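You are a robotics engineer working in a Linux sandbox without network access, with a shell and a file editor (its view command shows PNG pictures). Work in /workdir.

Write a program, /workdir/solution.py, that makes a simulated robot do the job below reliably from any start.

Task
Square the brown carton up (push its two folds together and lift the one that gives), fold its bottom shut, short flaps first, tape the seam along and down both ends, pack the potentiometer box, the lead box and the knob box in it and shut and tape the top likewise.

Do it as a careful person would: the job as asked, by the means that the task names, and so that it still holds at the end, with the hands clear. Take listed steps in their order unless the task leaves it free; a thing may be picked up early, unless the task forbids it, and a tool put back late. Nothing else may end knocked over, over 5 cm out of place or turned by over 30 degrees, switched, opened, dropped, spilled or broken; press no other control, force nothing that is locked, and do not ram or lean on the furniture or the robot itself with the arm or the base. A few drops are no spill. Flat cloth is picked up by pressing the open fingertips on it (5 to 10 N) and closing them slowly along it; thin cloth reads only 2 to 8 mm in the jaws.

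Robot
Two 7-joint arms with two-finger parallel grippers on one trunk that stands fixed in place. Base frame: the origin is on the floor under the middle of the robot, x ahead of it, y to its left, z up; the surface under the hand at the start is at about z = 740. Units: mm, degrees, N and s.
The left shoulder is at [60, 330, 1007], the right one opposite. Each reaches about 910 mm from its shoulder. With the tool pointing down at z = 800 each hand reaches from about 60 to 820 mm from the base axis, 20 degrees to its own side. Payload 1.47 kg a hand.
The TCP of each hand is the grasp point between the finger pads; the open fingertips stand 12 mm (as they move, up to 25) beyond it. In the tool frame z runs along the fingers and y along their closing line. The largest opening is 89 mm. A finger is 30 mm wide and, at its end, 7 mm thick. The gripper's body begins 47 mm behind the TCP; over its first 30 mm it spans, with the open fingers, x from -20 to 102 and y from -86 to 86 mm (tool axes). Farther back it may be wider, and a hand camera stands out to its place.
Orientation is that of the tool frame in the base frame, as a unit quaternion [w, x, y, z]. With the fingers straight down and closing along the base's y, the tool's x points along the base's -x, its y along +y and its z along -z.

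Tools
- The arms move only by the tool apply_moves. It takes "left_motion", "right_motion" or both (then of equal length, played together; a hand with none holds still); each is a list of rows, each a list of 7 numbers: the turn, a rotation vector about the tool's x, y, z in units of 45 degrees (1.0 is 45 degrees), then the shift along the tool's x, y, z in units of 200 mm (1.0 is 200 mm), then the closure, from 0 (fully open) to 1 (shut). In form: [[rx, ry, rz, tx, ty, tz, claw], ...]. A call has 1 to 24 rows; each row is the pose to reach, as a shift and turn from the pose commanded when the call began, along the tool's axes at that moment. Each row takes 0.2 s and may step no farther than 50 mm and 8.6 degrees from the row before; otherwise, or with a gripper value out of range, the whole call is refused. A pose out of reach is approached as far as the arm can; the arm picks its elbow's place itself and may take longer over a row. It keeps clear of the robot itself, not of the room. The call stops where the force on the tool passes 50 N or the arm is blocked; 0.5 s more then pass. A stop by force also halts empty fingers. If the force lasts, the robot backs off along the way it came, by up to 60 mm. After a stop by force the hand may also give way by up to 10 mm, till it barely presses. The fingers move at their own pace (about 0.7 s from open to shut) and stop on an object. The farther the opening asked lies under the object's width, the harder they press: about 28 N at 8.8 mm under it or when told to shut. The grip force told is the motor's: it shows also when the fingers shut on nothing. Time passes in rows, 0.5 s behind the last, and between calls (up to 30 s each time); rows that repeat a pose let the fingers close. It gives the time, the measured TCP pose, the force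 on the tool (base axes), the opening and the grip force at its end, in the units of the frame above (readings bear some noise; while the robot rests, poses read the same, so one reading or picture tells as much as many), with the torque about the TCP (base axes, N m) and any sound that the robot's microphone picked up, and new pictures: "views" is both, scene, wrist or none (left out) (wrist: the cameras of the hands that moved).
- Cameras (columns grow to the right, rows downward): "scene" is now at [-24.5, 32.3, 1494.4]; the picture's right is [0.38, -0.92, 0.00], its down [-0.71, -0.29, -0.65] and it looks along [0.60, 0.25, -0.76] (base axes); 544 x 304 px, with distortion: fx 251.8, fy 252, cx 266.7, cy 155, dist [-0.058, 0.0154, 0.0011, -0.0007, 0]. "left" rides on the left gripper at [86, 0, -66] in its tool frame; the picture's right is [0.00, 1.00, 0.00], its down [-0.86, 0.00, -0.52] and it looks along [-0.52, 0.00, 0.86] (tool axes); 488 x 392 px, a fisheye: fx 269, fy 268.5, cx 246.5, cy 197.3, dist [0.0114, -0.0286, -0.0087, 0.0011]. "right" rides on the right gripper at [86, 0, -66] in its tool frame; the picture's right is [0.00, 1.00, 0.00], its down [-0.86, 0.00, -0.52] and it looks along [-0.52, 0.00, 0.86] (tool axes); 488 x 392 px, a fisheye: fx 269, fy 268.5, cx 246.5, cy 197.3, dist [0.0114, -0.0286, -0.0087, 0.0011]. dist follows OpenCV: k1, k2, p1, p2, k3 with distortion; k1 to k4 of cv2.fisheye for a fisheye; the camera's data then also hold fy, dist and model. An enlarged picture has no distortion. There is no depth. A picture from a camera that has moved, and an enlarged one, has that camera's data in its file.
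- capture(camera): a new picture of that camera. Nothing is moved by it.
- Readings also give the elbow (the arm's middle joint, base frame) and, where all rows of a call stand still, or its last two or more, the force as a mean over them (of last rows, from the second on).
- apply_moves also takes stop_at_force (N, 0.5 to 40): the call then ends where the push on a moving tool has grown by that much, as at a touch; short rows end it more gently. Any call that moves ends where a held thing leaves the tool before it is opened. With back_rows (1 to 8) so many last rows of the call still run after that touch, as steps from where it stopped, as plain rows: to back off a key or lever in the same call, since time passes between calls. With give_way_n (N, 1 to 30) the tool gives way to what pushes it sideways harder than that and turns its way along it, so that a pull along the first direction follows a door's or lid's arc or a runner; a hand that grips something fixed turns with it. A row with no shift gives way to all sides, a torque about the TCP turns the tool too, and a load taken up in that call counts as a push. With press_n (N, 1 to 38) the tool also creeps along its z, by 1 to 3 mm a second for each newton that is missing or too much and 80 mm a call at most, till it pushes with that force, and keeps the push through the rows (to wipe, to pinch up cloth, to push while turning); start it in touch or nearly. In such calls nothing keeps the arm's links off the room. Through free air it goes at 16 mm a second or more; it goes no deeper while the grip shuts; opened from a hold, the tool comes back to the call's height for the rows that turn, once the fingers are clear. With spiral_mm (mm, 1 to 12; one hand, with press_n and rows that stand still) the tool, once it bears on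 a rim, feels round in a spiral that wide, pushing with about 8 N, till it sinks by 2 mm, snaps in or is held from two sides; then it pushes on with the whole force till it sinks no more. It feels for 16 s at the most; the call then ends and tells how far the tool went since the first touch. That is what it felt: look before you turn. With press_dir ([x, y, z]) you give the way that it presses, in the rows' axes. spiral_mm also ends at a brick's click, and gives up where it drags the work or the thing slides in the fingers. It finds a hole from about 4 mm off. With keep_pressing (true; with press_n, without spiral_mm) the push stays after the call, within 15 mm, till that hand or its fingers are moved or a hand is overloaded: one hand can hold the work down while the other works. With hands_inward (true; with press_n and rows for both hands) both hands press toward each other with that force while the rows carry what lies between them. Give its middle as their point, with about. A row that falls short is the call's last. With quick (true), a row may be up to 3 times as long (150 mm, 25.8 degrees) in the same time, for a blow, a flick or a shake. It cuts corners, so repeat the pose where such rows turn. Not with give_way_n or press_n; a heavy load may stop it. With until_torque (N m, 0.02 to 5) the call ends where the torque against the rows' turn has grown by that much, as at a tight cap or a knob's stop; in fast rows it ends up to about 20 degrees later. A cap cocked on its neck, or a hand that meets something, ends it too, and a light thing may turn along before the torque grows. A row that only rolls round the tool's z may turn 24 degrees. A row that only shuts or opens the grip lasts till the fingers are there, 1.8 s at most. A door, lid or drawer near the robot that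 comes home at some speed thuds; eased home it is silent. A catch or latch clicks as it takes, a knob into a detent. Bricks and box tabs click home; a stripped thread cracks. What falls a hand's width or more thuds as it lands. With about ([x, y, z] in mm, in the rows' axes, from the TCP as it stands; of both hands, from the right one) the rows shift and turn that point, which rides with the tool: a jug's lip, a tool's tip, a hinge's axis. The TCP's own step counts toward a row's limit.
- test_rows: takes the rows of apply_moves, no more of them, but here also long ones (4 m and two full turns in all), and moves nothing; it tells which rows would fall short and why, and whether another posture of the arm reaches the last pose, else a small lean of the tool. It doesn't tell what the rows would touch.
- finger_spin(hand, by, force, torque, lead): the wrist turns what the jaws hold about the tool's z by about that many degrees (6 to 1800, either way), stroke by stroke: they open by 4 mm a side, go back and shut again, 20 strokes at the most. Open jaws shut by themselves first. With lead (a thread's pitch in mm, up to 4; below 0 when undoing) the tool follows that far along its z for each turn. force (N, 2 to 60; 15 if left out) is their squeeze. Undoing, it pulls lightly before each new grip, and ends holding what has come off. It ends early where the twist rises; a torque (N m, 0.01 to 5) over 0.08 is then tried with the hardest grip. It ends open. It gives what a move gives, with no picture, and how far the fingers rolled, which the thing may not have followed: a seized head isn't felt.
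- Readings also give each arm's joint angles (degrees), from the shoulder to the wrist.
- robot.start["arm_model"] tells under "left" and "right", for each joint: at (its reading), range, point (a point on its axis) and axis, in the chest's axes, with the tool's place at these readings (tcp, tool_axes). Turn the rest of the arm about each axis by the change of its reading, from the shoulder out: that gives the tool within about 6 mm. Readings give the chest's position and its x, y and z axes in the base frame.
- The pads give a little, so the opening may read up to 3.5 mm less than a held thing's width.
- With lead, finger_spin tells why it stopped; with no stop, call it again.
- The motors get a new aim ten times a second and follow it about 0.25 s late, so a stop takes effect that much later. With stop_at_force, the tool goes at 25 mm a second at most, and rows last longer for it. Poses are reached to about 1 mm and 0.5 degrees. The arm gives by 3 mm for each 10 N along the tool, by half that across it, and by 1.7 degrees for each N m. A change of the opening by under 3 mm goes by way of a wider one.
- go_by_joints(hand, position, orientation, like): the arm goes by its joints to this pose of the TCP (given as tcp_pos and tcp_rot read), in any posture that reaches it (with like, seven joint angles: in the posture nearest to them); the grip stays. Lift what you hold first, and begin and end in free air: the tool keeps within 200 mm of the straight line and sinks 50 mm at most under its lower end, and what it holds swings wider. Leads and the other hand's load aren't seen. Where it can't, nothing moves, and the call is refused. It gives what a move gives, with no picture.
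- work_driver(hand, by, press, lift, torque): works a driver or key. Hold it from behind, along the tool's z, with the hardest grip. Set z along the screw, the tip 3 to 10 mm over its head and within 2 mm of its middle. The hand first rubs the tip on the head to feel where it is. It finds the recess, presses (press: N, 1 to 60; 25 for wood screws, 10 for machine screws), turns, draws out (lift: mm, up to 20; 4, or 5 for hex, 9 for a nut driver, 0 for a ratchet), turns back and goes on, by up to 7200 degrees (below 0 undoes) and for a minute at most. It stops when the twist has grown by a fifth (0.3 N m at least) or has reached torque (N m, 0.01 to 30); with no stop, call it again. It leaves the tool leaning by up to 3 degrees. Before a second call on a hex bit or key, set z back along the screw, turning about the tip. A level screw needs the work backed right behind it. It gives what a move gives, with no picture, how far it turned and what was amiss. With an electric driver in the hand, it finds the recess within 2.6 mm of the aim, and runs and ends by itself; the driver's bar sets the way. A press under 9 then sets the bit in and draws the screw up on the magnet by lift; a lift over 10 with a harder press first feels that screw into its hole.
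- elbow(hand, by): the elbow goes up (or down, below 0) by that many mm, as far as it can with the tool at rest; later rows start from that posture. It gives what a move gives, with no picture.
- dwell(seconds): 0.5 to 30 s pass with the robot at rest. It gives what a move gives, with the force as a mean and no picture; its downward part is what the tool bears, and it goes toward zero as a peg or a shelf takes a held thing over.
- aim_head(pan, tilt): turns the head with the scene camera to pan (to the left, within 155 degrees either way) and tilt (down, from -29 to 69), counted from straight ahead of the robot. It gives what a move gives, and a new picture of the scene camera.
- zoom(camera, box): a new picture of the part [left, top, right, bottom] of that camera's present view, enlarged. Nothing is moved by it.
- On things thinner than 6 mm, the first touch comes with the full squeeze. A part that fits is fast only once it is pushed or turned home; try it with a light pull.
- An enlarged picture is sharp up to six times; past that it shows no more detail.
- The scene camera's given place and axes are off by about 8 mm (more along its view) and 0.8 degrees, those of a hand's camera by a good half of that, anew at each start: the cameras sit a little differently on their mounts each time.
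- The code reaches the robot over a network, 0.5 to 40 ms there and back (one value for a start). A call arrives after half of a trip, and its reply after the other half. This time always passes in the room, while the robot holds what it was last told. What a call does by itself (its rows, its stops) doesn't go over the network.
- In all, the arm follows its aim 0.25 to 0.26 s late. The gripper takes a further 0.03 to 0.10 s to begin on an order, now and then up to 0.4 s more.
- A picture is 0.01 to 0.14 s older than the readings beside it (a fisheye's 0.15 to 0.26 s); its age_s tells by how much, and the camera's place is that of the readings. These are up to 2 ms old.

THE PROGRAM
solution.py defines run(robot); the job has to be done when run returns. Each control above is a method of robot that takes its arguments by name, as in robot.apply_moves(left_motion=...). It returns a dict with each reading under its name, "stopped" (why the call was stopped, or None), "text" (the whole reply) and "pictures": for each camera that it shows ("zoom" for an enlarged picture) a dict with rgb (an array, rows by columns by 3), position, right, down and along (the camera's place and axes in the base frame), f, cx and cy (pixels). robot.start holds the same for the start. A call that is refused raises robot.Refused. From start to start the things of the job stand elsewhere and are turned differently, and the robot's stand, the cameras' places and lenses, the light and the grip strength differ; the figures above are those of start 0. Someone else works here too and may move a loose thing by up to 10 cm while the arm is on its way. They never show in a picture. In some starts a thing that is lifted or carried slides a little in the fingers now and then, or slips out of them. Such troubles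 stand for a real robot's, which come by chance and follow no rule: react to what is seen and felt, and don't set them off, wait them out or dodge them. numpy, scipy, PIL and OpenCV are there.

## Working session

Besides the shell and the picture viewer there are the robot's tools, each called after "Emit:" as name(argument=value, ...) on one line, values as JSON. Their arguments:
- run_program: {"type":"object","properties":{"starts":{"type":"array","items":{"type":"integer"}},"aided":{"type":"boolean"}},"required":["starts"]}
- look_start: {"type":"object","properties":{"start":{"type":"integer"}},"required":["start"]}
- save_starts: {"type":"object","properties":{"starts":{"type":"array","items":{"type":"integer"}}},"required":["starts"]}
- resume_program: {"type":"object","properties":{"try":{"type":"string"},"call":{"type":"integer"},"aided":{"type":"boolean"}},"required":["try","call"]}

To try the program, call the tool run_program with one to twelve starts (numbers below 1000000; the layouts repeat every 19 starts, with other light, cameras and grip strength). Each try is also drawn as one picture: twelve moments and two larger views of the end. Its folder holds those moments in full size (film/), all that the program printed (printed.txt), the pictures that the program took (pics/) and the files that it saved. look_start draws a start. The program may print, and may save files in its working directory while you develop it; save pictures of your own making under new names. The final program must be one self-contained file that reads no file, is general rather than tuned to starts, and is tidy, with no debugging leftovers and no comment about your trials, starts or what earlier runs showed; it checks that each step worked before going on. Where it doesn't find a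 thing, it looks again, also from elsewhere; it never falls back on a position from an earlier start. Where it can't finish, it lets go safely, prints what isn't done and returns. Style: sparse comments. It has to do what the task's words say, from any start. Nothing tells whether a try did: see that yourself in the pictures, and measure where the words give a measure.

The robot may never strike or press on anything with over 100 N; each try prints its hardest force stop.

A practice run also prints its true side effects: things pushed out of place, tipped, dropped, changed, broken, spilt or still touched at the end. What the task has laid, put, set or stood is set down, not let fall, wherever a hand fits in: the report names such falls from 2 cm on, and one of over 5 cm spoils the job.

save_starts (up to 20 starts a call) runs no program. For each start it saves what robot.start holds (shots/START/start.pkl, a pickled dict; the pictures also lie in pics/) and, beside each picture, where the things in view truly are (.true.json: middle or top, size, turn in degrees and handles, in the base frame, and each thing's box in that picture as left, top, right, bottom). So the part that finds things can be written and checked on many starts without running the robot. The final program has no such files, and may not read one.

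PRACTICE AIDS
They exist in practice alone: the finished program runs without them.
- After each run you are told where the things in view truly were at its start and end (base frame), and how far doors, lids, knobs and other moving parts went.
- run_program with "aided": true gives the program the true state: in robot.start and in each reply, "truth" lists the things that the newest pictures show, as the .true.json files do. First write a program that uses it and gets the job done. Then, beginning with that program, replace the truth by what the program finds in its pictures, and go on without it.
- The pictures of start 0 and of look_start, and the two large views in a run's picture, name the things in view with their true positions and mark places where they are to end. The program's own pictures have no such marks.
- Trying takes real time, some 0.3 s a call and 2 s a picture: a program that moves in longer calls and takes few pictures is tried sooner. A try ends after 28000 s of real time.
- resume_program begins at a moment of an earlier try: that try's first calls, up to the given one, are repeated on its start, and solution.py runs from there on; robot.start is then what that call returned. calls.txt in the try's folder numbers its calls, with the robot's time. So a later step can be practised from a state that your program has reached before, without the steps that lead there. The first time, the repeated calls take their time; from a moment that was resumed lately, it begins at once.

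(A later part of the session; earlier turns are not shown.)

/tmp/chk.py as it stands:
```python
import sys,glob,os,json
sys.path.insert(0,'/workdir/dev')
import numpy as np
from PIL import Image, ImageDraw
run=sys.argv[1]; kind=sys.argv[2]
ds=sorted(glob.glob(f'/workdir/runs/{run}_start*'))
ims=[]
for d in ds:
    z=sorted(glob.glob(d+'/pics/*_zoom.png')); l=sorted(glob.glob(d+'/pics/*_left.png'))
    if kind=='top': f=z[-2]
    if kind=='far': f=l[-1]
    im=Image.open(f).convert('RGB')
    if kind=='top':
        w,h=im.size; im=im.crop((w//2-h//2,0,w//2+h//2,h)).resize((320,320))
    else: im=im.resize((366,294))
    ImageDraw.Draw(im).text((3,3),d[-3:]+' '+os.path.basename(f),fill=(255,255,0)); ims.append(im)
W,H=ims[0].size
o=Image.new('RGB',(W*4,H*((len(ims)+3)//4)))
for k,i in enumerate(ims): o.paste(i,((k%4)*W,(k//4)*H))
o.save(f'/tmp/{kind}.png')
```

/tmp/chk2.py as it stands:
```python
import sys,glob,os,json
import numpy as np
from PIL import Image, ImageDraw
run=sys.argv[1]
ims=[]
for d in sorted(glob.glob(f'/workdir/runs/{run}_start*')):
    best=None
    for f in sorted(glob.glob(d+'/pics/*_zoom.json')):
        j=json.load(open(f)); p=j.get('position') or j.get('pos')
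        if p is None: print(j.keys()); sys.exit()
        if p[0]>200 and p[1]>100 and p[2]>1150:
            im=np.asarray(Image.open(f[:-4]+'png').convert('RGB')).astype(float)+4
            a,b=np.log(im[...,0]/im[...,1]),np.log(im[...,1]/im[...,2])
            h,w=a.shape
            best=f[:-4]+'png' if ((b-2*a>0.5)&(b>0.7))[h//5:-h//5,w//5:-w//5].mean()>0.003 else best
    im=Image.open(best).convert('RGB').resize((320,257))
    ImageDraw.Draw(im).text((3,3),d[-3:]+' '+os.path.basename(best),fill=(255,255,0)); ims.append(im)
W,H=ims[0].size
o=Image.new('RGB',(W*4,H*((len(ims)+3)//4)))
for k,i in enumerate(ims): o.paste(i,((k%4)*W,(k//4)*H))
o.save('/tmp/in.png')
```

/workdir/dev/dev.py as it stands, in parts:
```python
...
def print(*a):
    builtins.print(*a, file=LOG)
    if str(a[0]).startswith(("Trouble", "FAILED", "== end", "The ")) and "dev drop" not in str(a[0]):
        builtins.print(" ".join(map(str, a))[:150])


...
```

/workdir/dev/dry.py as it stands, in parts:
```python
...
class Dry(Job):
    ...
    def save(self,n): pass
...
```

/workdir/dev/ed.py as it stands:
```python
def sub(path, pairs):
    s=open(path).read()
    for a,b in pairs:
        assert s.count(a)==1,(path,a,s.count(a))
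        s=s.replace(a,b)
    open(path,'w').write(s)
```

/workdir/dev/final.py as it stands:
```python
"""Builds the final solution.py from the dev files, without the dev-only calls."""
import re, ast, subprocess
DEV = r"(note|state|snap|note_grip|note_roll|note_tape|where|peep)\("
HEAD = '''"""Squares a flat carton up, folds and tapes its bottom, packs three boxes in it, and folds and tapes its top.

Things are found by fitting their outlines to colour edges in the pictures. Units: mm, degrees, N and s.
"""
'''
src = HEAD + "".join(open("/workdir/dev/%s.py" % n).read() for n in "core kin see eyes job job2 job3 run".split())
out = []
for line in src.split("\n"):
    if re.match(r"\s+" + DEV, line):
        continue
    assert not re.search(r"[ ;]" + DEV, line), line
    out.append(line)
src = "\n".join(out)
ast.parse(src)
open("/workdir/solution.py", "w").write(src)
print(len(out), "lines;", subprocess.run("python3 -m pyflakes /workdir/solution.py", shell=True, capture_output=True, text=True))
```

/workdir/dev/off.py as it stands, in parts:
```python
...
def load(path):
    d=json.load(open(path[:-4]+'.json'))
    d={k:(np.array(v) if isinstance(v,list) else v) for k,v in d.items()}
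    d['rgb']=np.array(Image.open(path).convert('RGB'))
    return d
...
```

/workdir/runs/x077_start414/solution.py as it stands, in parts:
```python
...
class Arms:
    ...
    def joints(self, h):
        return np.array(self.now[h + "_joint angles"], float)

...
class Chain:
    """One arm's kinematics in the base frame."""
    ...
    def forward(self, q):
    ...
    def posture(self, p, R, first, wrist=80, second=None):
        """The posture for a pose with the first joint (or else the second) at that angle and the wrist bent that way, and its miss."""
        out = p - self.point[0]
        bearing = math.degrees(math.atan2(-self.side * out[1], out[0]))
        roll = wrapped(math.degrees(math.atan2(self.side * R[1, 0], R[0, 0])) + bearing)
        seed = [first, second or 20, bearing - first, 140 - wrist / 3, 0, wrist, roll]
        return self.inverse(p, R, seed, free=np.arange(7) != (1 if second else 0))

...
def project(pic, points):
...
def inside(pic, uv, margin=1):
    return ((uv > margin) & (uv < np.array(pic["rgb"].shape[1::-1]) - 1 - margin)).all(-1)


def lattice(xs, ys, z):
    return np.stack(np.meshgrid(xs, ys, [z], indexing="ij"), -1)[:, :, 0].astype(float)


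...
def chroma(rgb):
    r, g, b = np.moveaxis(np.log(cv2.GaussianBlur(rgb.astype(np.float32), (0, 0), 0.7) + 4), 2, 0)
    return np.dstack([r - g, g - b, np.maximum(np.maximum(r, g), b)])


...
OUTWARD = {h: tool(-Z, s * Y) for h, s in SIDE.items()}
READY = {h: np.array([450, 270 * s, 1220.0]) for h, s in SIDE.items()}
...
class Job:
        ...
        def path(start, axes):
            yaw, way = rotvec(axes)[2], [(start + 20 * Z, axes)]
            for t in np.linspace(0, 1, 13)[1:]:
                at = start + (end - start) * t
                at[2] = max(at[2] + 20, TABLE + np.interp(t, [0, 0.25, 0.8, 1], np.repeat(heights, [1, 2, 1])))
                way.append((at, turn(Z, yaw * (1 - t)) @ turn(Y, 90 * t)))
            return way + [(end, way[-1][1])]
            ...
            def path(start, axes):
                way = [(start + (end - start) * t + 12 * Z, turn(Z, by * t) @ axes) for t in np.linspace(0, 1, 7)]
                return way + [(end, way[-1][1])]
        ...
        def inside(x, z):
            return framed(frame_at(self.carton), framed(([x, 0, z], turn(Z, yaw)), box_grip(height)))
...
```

```bash
cd /workdir && grep -n "WALL" solution.py | head; grep -n "elbow swings over" -r dev/*.py; cat > /tmp/open.py <<'E'
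import pickle,glob,numpy as np,sys
sys.path.insert(0,'/workdir')
import importlib.util
spec=importlib.util.spec_from_file_location('S','/workdir/solution_075.py'); S=importlib.util.module_from_spec(spec); spec.loader.exec_module(S)
np.set_printoptions(precision=0,suppress=True,linewidth=220)
def sweep(c,qs):
    left,low,back=-1e9,1e9,1e9
    for a,b in zip(qs,qs[1:]):
        for t in np.linspace(0,1,21):
            p,R,pts,ax=c.forward(a+(b-a)*t)
            e,w=pts[3],pts[4]
            l=max(c.side*e[1]+100*abs(ax[3,1])+55,c.side*w[1]+80,c.side*pts[5][1]+80,c.side*p[1]+50)
            left=max(left,l); low=min(low,p[2]); 
    return left,low
out=[]
for f in glob.glob('shots/*/start.pkl'):
    s=pickle.load(open(f,'rb')); n=int(f.split('/')[1])
    c=S.Chain(s,'left'); q=np.array(s['left_joint angles'])
    P=np.array([420,90,1150.]); R=S.OUTWARD['left']
    qa=c.posture(P,R,-45)[0]; qb=c.posture(P,R,135)[0]
    cr=S.Chain(s,'right'); qr=np.array(s['right_joint angles']); qrr=cr.posture(S.READY['right'],S.OUTWARD['right'],15)[0]
    out.append((q[0],n,sweep(c,[q,q]),sweep(c,[q,qa]),sweep(c,[qa,qb]),sweep(c,[q,qb]),sweep(cr,[qr,qrr]),q,qr))
print(qa,qb,qrr)
out.sort(key=lambda r:r[0])
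for r in out[:5]+out[30:110:12]+out[-10:]: print(r[1],*[np.array(x) for x in r[2:]])
a=np.array([[r[2][0],r[3][0],r[3][1],r[6][0],r[6][1]] for r in out if r[7][1]<30]); print(a.min(0),a.max(0)); print('rise over start',np.sort(a[:,1]-a[:,0])[-8:])
for r in sorted(out,key=lambda r:r[8][0])[:2]+sorted(out,key=lambda r:r[8][0])[-4:]: print(r[1],np.array(r[6]),r[8])
E
python3 /tmp/open.py
```

```text
16:TABLE, HIGH, WALL = 740.0, 1080.0, 455.0
305:        wall = np.clip(max(p[1] for p, *_ in poses) + 75, WALL, self.wall - 15)
647:        self.wall = max(self.grid[0, -1, 1] - 4 * np.median(table[front + 8:165, ::-1].argmax(1)), WALL + 25)
781:        self.edge, self.wall = 0.0, WALL
dev/job.py:187:        # the left elbow swings over with the hand well inward, clear of the wall
[-45. -20.  63.  93.  18.  95. 108.] [ 135.   20. -117.   93.   18.   95.  108.] [ 15.  -9.  -5.  84.  -1. 105. 100.]
5013 [ 414. 1059.] [ 414. 1059.] [ 473. 1075.] [ 543. 1059.] [486. 988.] [-106.  -62.   59.  110.   52.  105.  131.] [  20.    5.   16.  108.   -2.   68. -142.]
5091 [441. 982.] [441. 982.] [ 473. 1075.] [487. 982.] [ 487. 1062.] [-89. -18.  75. 118.  19.  68. 157.] [  38.  -12.    1.  114.    0.   78. -141.]
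5059 [ 409. 1055.] [ 409. 1055.] [ 473. 1075.] [ 497. 1055.] [ 486. 1023.] [-83. -30.  63. 112.  26.  83. 154.] [  24.    3.   12.  104.   -1.   73. -144.]
5082 [ 460. 1029.] [ 460. 1029.] [ 473. 1075.] [ 491. 1029.] [ 487. 1054.] [-82. -21.  62. 115.  19.  76. 153.] [  45.  -14.   -7.  117.   -2.   77. -141.]
5020 [ 526. 1083.] [ 526. 1083.] [ 473. 1075.] [ 526. 1050.] [486. 998.] [-81. -27.  46. 114.  19.  85. 140.] [  32.   11.   10.   98.   -2.   71. -138.]
5037 [ 557. 1061.] [ 557. 1061.] [ 473. 1075.] [ 557. 1027.] [486. 984.] [-62. -23.  28. 121.  11.  80. 142.] [  20.   26.   21.   81.   -9.   75. -139.]
5043 [ 423. 1083.] [ 423. 1083.] [ 473. 1075.] [ 520. 1046.] [ 486. 1066.] [-58. -39.  34. 124.  21.  89. 150.] [  31.   11.   11.   88.   -2.   82. -138.]
5025 [ 336. 1083.] [ 389. 1083.] [ 473. 1075.] [ 532. 1057.] [ 506. 1070.] [-55. -49.  39. 126.  29.  96. 156.] [  50.  -19.  -13.  118.   -4.   80. -141.]
5055 [ 374. 1034.] [ 389. 1034.] [ 473. 1075.] [ 500. 1031.] [ 486. 1080.] [-50. -28.  44. 124.  20.  78. 166.] [  44.  -13.   -5.  112.   -1.   81. -141.]
5019 [ 424. 1082.] [ 424. 1082.] [ 473. 1075.] [ 511. 1038.] [487. 998.] [-46. -31.  29. 122.  14.  85. 158.] [  27.    8.   13.  102.   -2.   70. -140.]
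5024 [408. 977.] [408. 977.] [ 473. 1074.] [552. 977.] [487. 985.] [-42. -57.  26. 154.  22.  81. 150.] [  29.   11.   12.  101.   -2.   68. -138.]
5057 [442. 980.] [442. 980.] [ 473. 1075.] [493. 980.] [486. 973.] [-34. -16.  27. 130.   8.  65. 168.] [  25.    8.   14.  106.   -2.   66. -140.]
5012 [ 470. 1008.] [ 470. 1008.] [ 473. 1075.] [494. 991.] [ 486. 1011.] [-23. -12.  11. 122.   2.  69. 168.] [  25.    6.   14.  102.   -2.   72. -141.]
5006 [ 478. 1036.] [ 478. 1036.] [ 473. 1075.] [ 487. 1008.] [ 498. 1077.] [-22.  -6.  17. 112.   2.  74. 174.] [  50.  -17.  -12.  116.   -4.   81. -141.]
5089 [475. 987.] [475. 987.] [ 473. 1075.] [489. 978.] [ 486. 1041.] [-18.  -9.  13. 123.   2.  66. 174.] [  31.    1.    4.  103.   -0.   75. -145.]
9 [491. 980.] [491. 980.] [ 473. 1075.] [491. 974.] [ 486. 1021.] [ -8.   1.   1. 114.   0.  65. 173.] [  28.   -1.    5.  109.    0.   72. -147.]
5031 [ 514. 1069.] [ 514. 1069.] [ 473. 1075.] [ 530. 1016.] [ 487. 1072.] [  18.  -28.   -4.  127.   -2.   82. -165.] [  38.  -12.    1.  113.    0.   80. -142.]
5044 [ 506. 1027.] [ 506. 1027.] [ 473. 1075.] [508. 998.] [ 487. 1071.] [  24.  -16.  -12.  124.   -4.   72. -167.] [  36.   -9.    4.  110.    1.   79. -140.]
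16 [ 517. 1034.] [ 517. 1034.] [ 473. 1075.] [ 520. 1001.] [ 486. 1032.] [  26.  -18.  -18.  124.   -6.   74. -169.] [  15.   15.   23.   88.   -6.   78. -142.]
5074 [ 429. 1080.] [546. 915.] [ 473. 1075.] [ 429. 1080.] [ 486. 1003.] [  65.   62. -120.  101.   55.  110.  130.] [  27.   -1.    6.  112.    0.   69. -148.]
5015 [437. 977.] [499. 837.] [ 473. 1075.] [437. 977.] [ 487. 1014.] [  69.   64. -109.  114.   59.   96.  129.] [  29.    0.    5.  109.   -0.   71. -146.]
414 [ 399. 1081.] [514. 908.] [ 473. 1075.] [ 399. 1081.] [ 487. 1035.] [  74.   61. -122.  106.   52.  109.  133.] [  29.   -6.    1.  112.    0.   74. -150.]
[335. 388. 974. 486. 973.] [ 557.  557. 1083.  506. 1083.]
rise over start [18. 19. 26. 29. 30. 49. 53. 53.]
5041 [487. 984.] [ -13.   16.   44.   99.  -12.   70. -146.]
5098 [ 487. 1001.] [   6.    5.   23.  106.   -2.   70. -150.]
5096 [ 486. 1063.] [  48.    7.    4.   93.   -0.   80. -129.]
5025 [ 506. 1070.] [  50.  -19.  -13.  118.   -4.   80. -141.]
5006 [ 498. 1077.] [  50.  -17.  -12.  116.   -4.   81. -141.]
5004 [ 489. 1062.] [  99.  -10.  -52.  107.   -8.   79. -131.]
```

```bash
cd /workdir && python3 - <<'E'
import sys; sys.path.insert(0,'dev')
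from ed import sub
sub('dev/job.py',[('''        # the left elbow swings over with the hand well inward, clear of the wall
        for first in (-45, 135):
''','''        # unless it is over already, the left elbow swings over with the hand well inward, clear of the wall
        for first in (135,) if A.joints("left")[0] > 45 else (-45, 135):
''')])
E
python3 dev/final.py; diff solution.py solution_075.py
mv runs/077_start414 runs/x077_start414; python3 /tmp/chk.py 077 top; python3 /tmp/chk.py 077 far; python3 /tmp/chk2.py 077; mv runs/x077_start414 runs/077_start414
python3 - <<'E'
from PIL import Image
ims=[Image.open(f'/tmp/{k}.png') for k in ('top','far','in')]
ims=[i.resize((900,i.height*900//i.width)) for i in ims]
o=Image.new('RGB',(1800,max(ims[0].height,ims[1].height+ims[2].height)))
o.paste(ims[0],(0,0)); o.paste(ims[1],(900,0)); o.paste(ims[2],(900,ims[1].height)); o.save('/tmp/all.png')
E
cat > /tmp/ext.py <<'E'
import pickle,glob,numpy as np,sys,cv2,json
import importlib.util
spec=importlib.util.spec_from_file_location('S','/workdir/solution.py'); S=importlib.util.module_from_spec(spec); spec.loader.exec_module(S)
np.set_printoptions(precision=2,suppress=True,linewidth=220)
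rows={}
for n in range(5000,5100):
    s=pickle.load(open(f'shots/{n}/start.pkl','rb')); r=[]
    for cam in ('scene','left','right'):
        pic=s['pictures'][cam]; rgb=np.asarray(pic['rgb'])
        pic={**pic,**{k:np.array(pic[k],float) for k in('position','right','down','along')}}
        g=S.lattice(np.arange(380,760,8),np.arange(-250,420,8),740).reshape(-1,3)
        uv=S.project(pic,g); ok=S.inside(pic,uv)
        c=S.chroma(rgb)[uv[ok,1].astype(int),uv[ok,0].astype(int)]
        sel=c[:,2]>np.percentile(c[:,2],55)
        sel&=c[:,0]+c[:,1]>0.15
        m=np.median(c[sel],0) if sel.sum()>20 else np.full(3,np.nan)
        gray=rgb.astype(np.float32).mean(2); hp=np.abs(gray-cv2.GaussianBlur(gray,(0,0),1))
        r+=[*m,np.median(hp[gray>40]),np.percentile(hp,99.5)/np.exp(m[2])*100]
    rows[n]=r
ns=np.array(list(rows)); a=np.array(list(rows.values()))
names=[c+'.'+k for c in('scene','left','right') for k in('a','b','light','grain','sharp')]
for k,nm in enumerate(names):
    v=a[:,k]; o=np.argsort(np.nan_to_num(v,nan=np.nanmedian(v)))
    print(nm,'med %.2f'%np.nanmedian(v),'low',[(int(ns[i]),int(ns[i]%19),round(float(v[i]),2)) for i in o[:3]],'high',[(int(ns[i]),int(ns[i]%19),round(float(v[i]),2)) for i in o[-3:]])
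E
python3 /tmp/ext.py
```

```text
1698 lines; CompletedProcess(args='python3 -m pyflakes /workdir/solution.py', returncode=1, stdout='', stderr='
python3.13: No module named pyflakes\n')
868,869c868,869
<         # unless it is over already, the left elbow swings over with the hand well inward, clear of the wall
<         for first in (135,) if A.joints("left")[0] > 45 else (-45, 135):
---
>         # the left elbow swings over with the hand well inward, clear of the wall
>         for first in (-45, 135):
scene.a med 0.10 low [(5050, 15, -0.01), (5092, 0, 0.02), (5008, 11, 0.02)] high [(5016, 0, 0.17), (5026, 10, 0.18), (5083, 10, 0.21)]
scene.b med 0.25 low [(5000, 3, 0.14), (5092, 0, 0.15), (5034, 18, 0.15)] high [(5053, 18, 0.32), (5011, 14, 0.32), (5083, 10, 0.37)]
scene.light med 5.08 low [(5012, 15, 4.69), (5042, 7, 4.77), (5000, 3, 4.87)] high [(5055, 1, 5.27), (5081, 8, 5.32), (5068, 14, 5.38)]
scene.grain med 0.59 low [(5015, 18, 0.48), (5074, 1, 0.49), (5042, 7, 0.51)] high [(5095, 3, 0.66), (5097, 5, 0.67), (5040, 5, 0.67)]
scene.sharp med 17.09 low [(5015, 18, 10.92), (5024, 8, 11.59), (5072, 18, 11.71)] high [(5003, 6, 23.66), (5067, 13, 24.34), (5029, 13, 24.55)]
left.a med 0.10 low [(5054, 0, 0.02), (5009, 12, 0.03), (5012, 15, 0.04)] high [(5002, 5, 0.16), (5026, 10, 0.23), (5083, 10, 0.23)]
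left.b med 0.25 low [(5078, 5, 0.13), (5034, 18, 0.14), (5054, 0, 0.15)] high [(5023, 7, 0.32), (5002, 5, 0.33), (5083, 10, 0.38)]
left.light med 5.13 low [(5012, 15, 4.83), (5085, 12, 4.84), (5027, 11, 4.85)] high [(5037, 2, 5.36), (5024, 8, 5.42), (5047, 12, 5.48)]
left.grain med 0.56 low [(5042, 7, 0.47), (5012, 15, 0.47), (5059, 5, 0.49)] high [(5030, 14, 0.71), (5013, 16, 0.71), (5047, 12, 0.8)]
left.sharp med 13.13 low [(5042, 7, 6.88), (5059, 5, 7.31), (5005, 8, 7.36)] high [(5085, 12, 21.73), (5041, 6, 22.24), (5098, 6, 22.59)]
right.a med 0.09 low [(5009, 12, 0.01), (5018, 2, 0.01), (5069, 15, 0.02)] high [(5007, 10, 0.19), (5026, 10, 0.24), (5083, 10, 0.25)]
right.b med 0.25 low [(5000, 3, 0.15), (5031, 15, 0.15), (5034, 18, 0.15)] high [(5006, 9, 0.32), (5026, 10, 0.33), (5083, 10, 0.33)]
right.light med 5.13 low [(5012, 15, 4.74), (5014, 17, 4.87), (5016, 0, 4.87)] high [(5068, 14, 5.36), (5076, 3, 5.36), (5008, 11, 5.47)]
right.grain med 0.66 low [(5051, 16, 0.52), (5041, 6, 0.53), (5035, 0, 0.53)] high [(5067, 13, 0.88), (5030, 14, 0.9), (5008, 11, 0.91)]
right.sharp med 14.61 low [(5035, 0, 6.45), (5041, 6, 6.66), (5051, 16, 6.77)] high [(5005, 8, 22.2), (5048, 13, 24.63), (5067, 13, 25.59)]
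```

View /tmp/all.png

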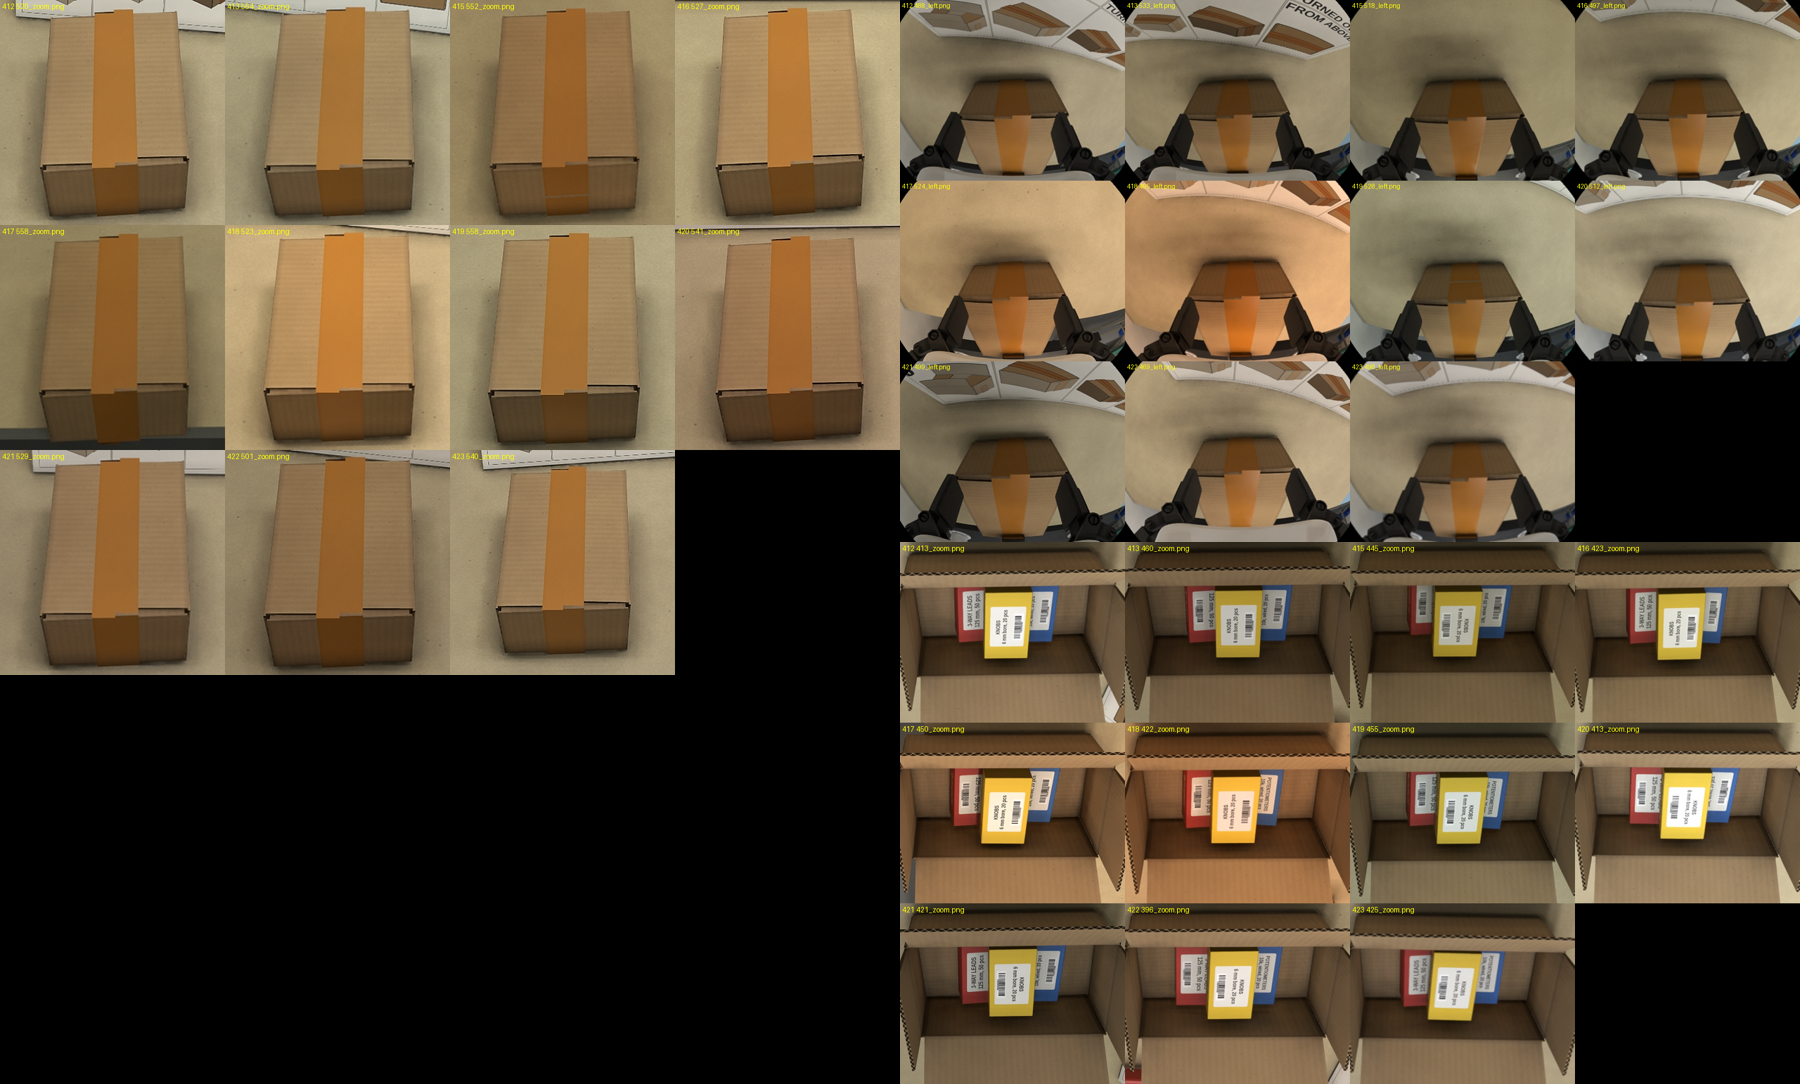

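```bash
cd /workdir && cp solution.py solution_078.py
```

```text
(no output)
```

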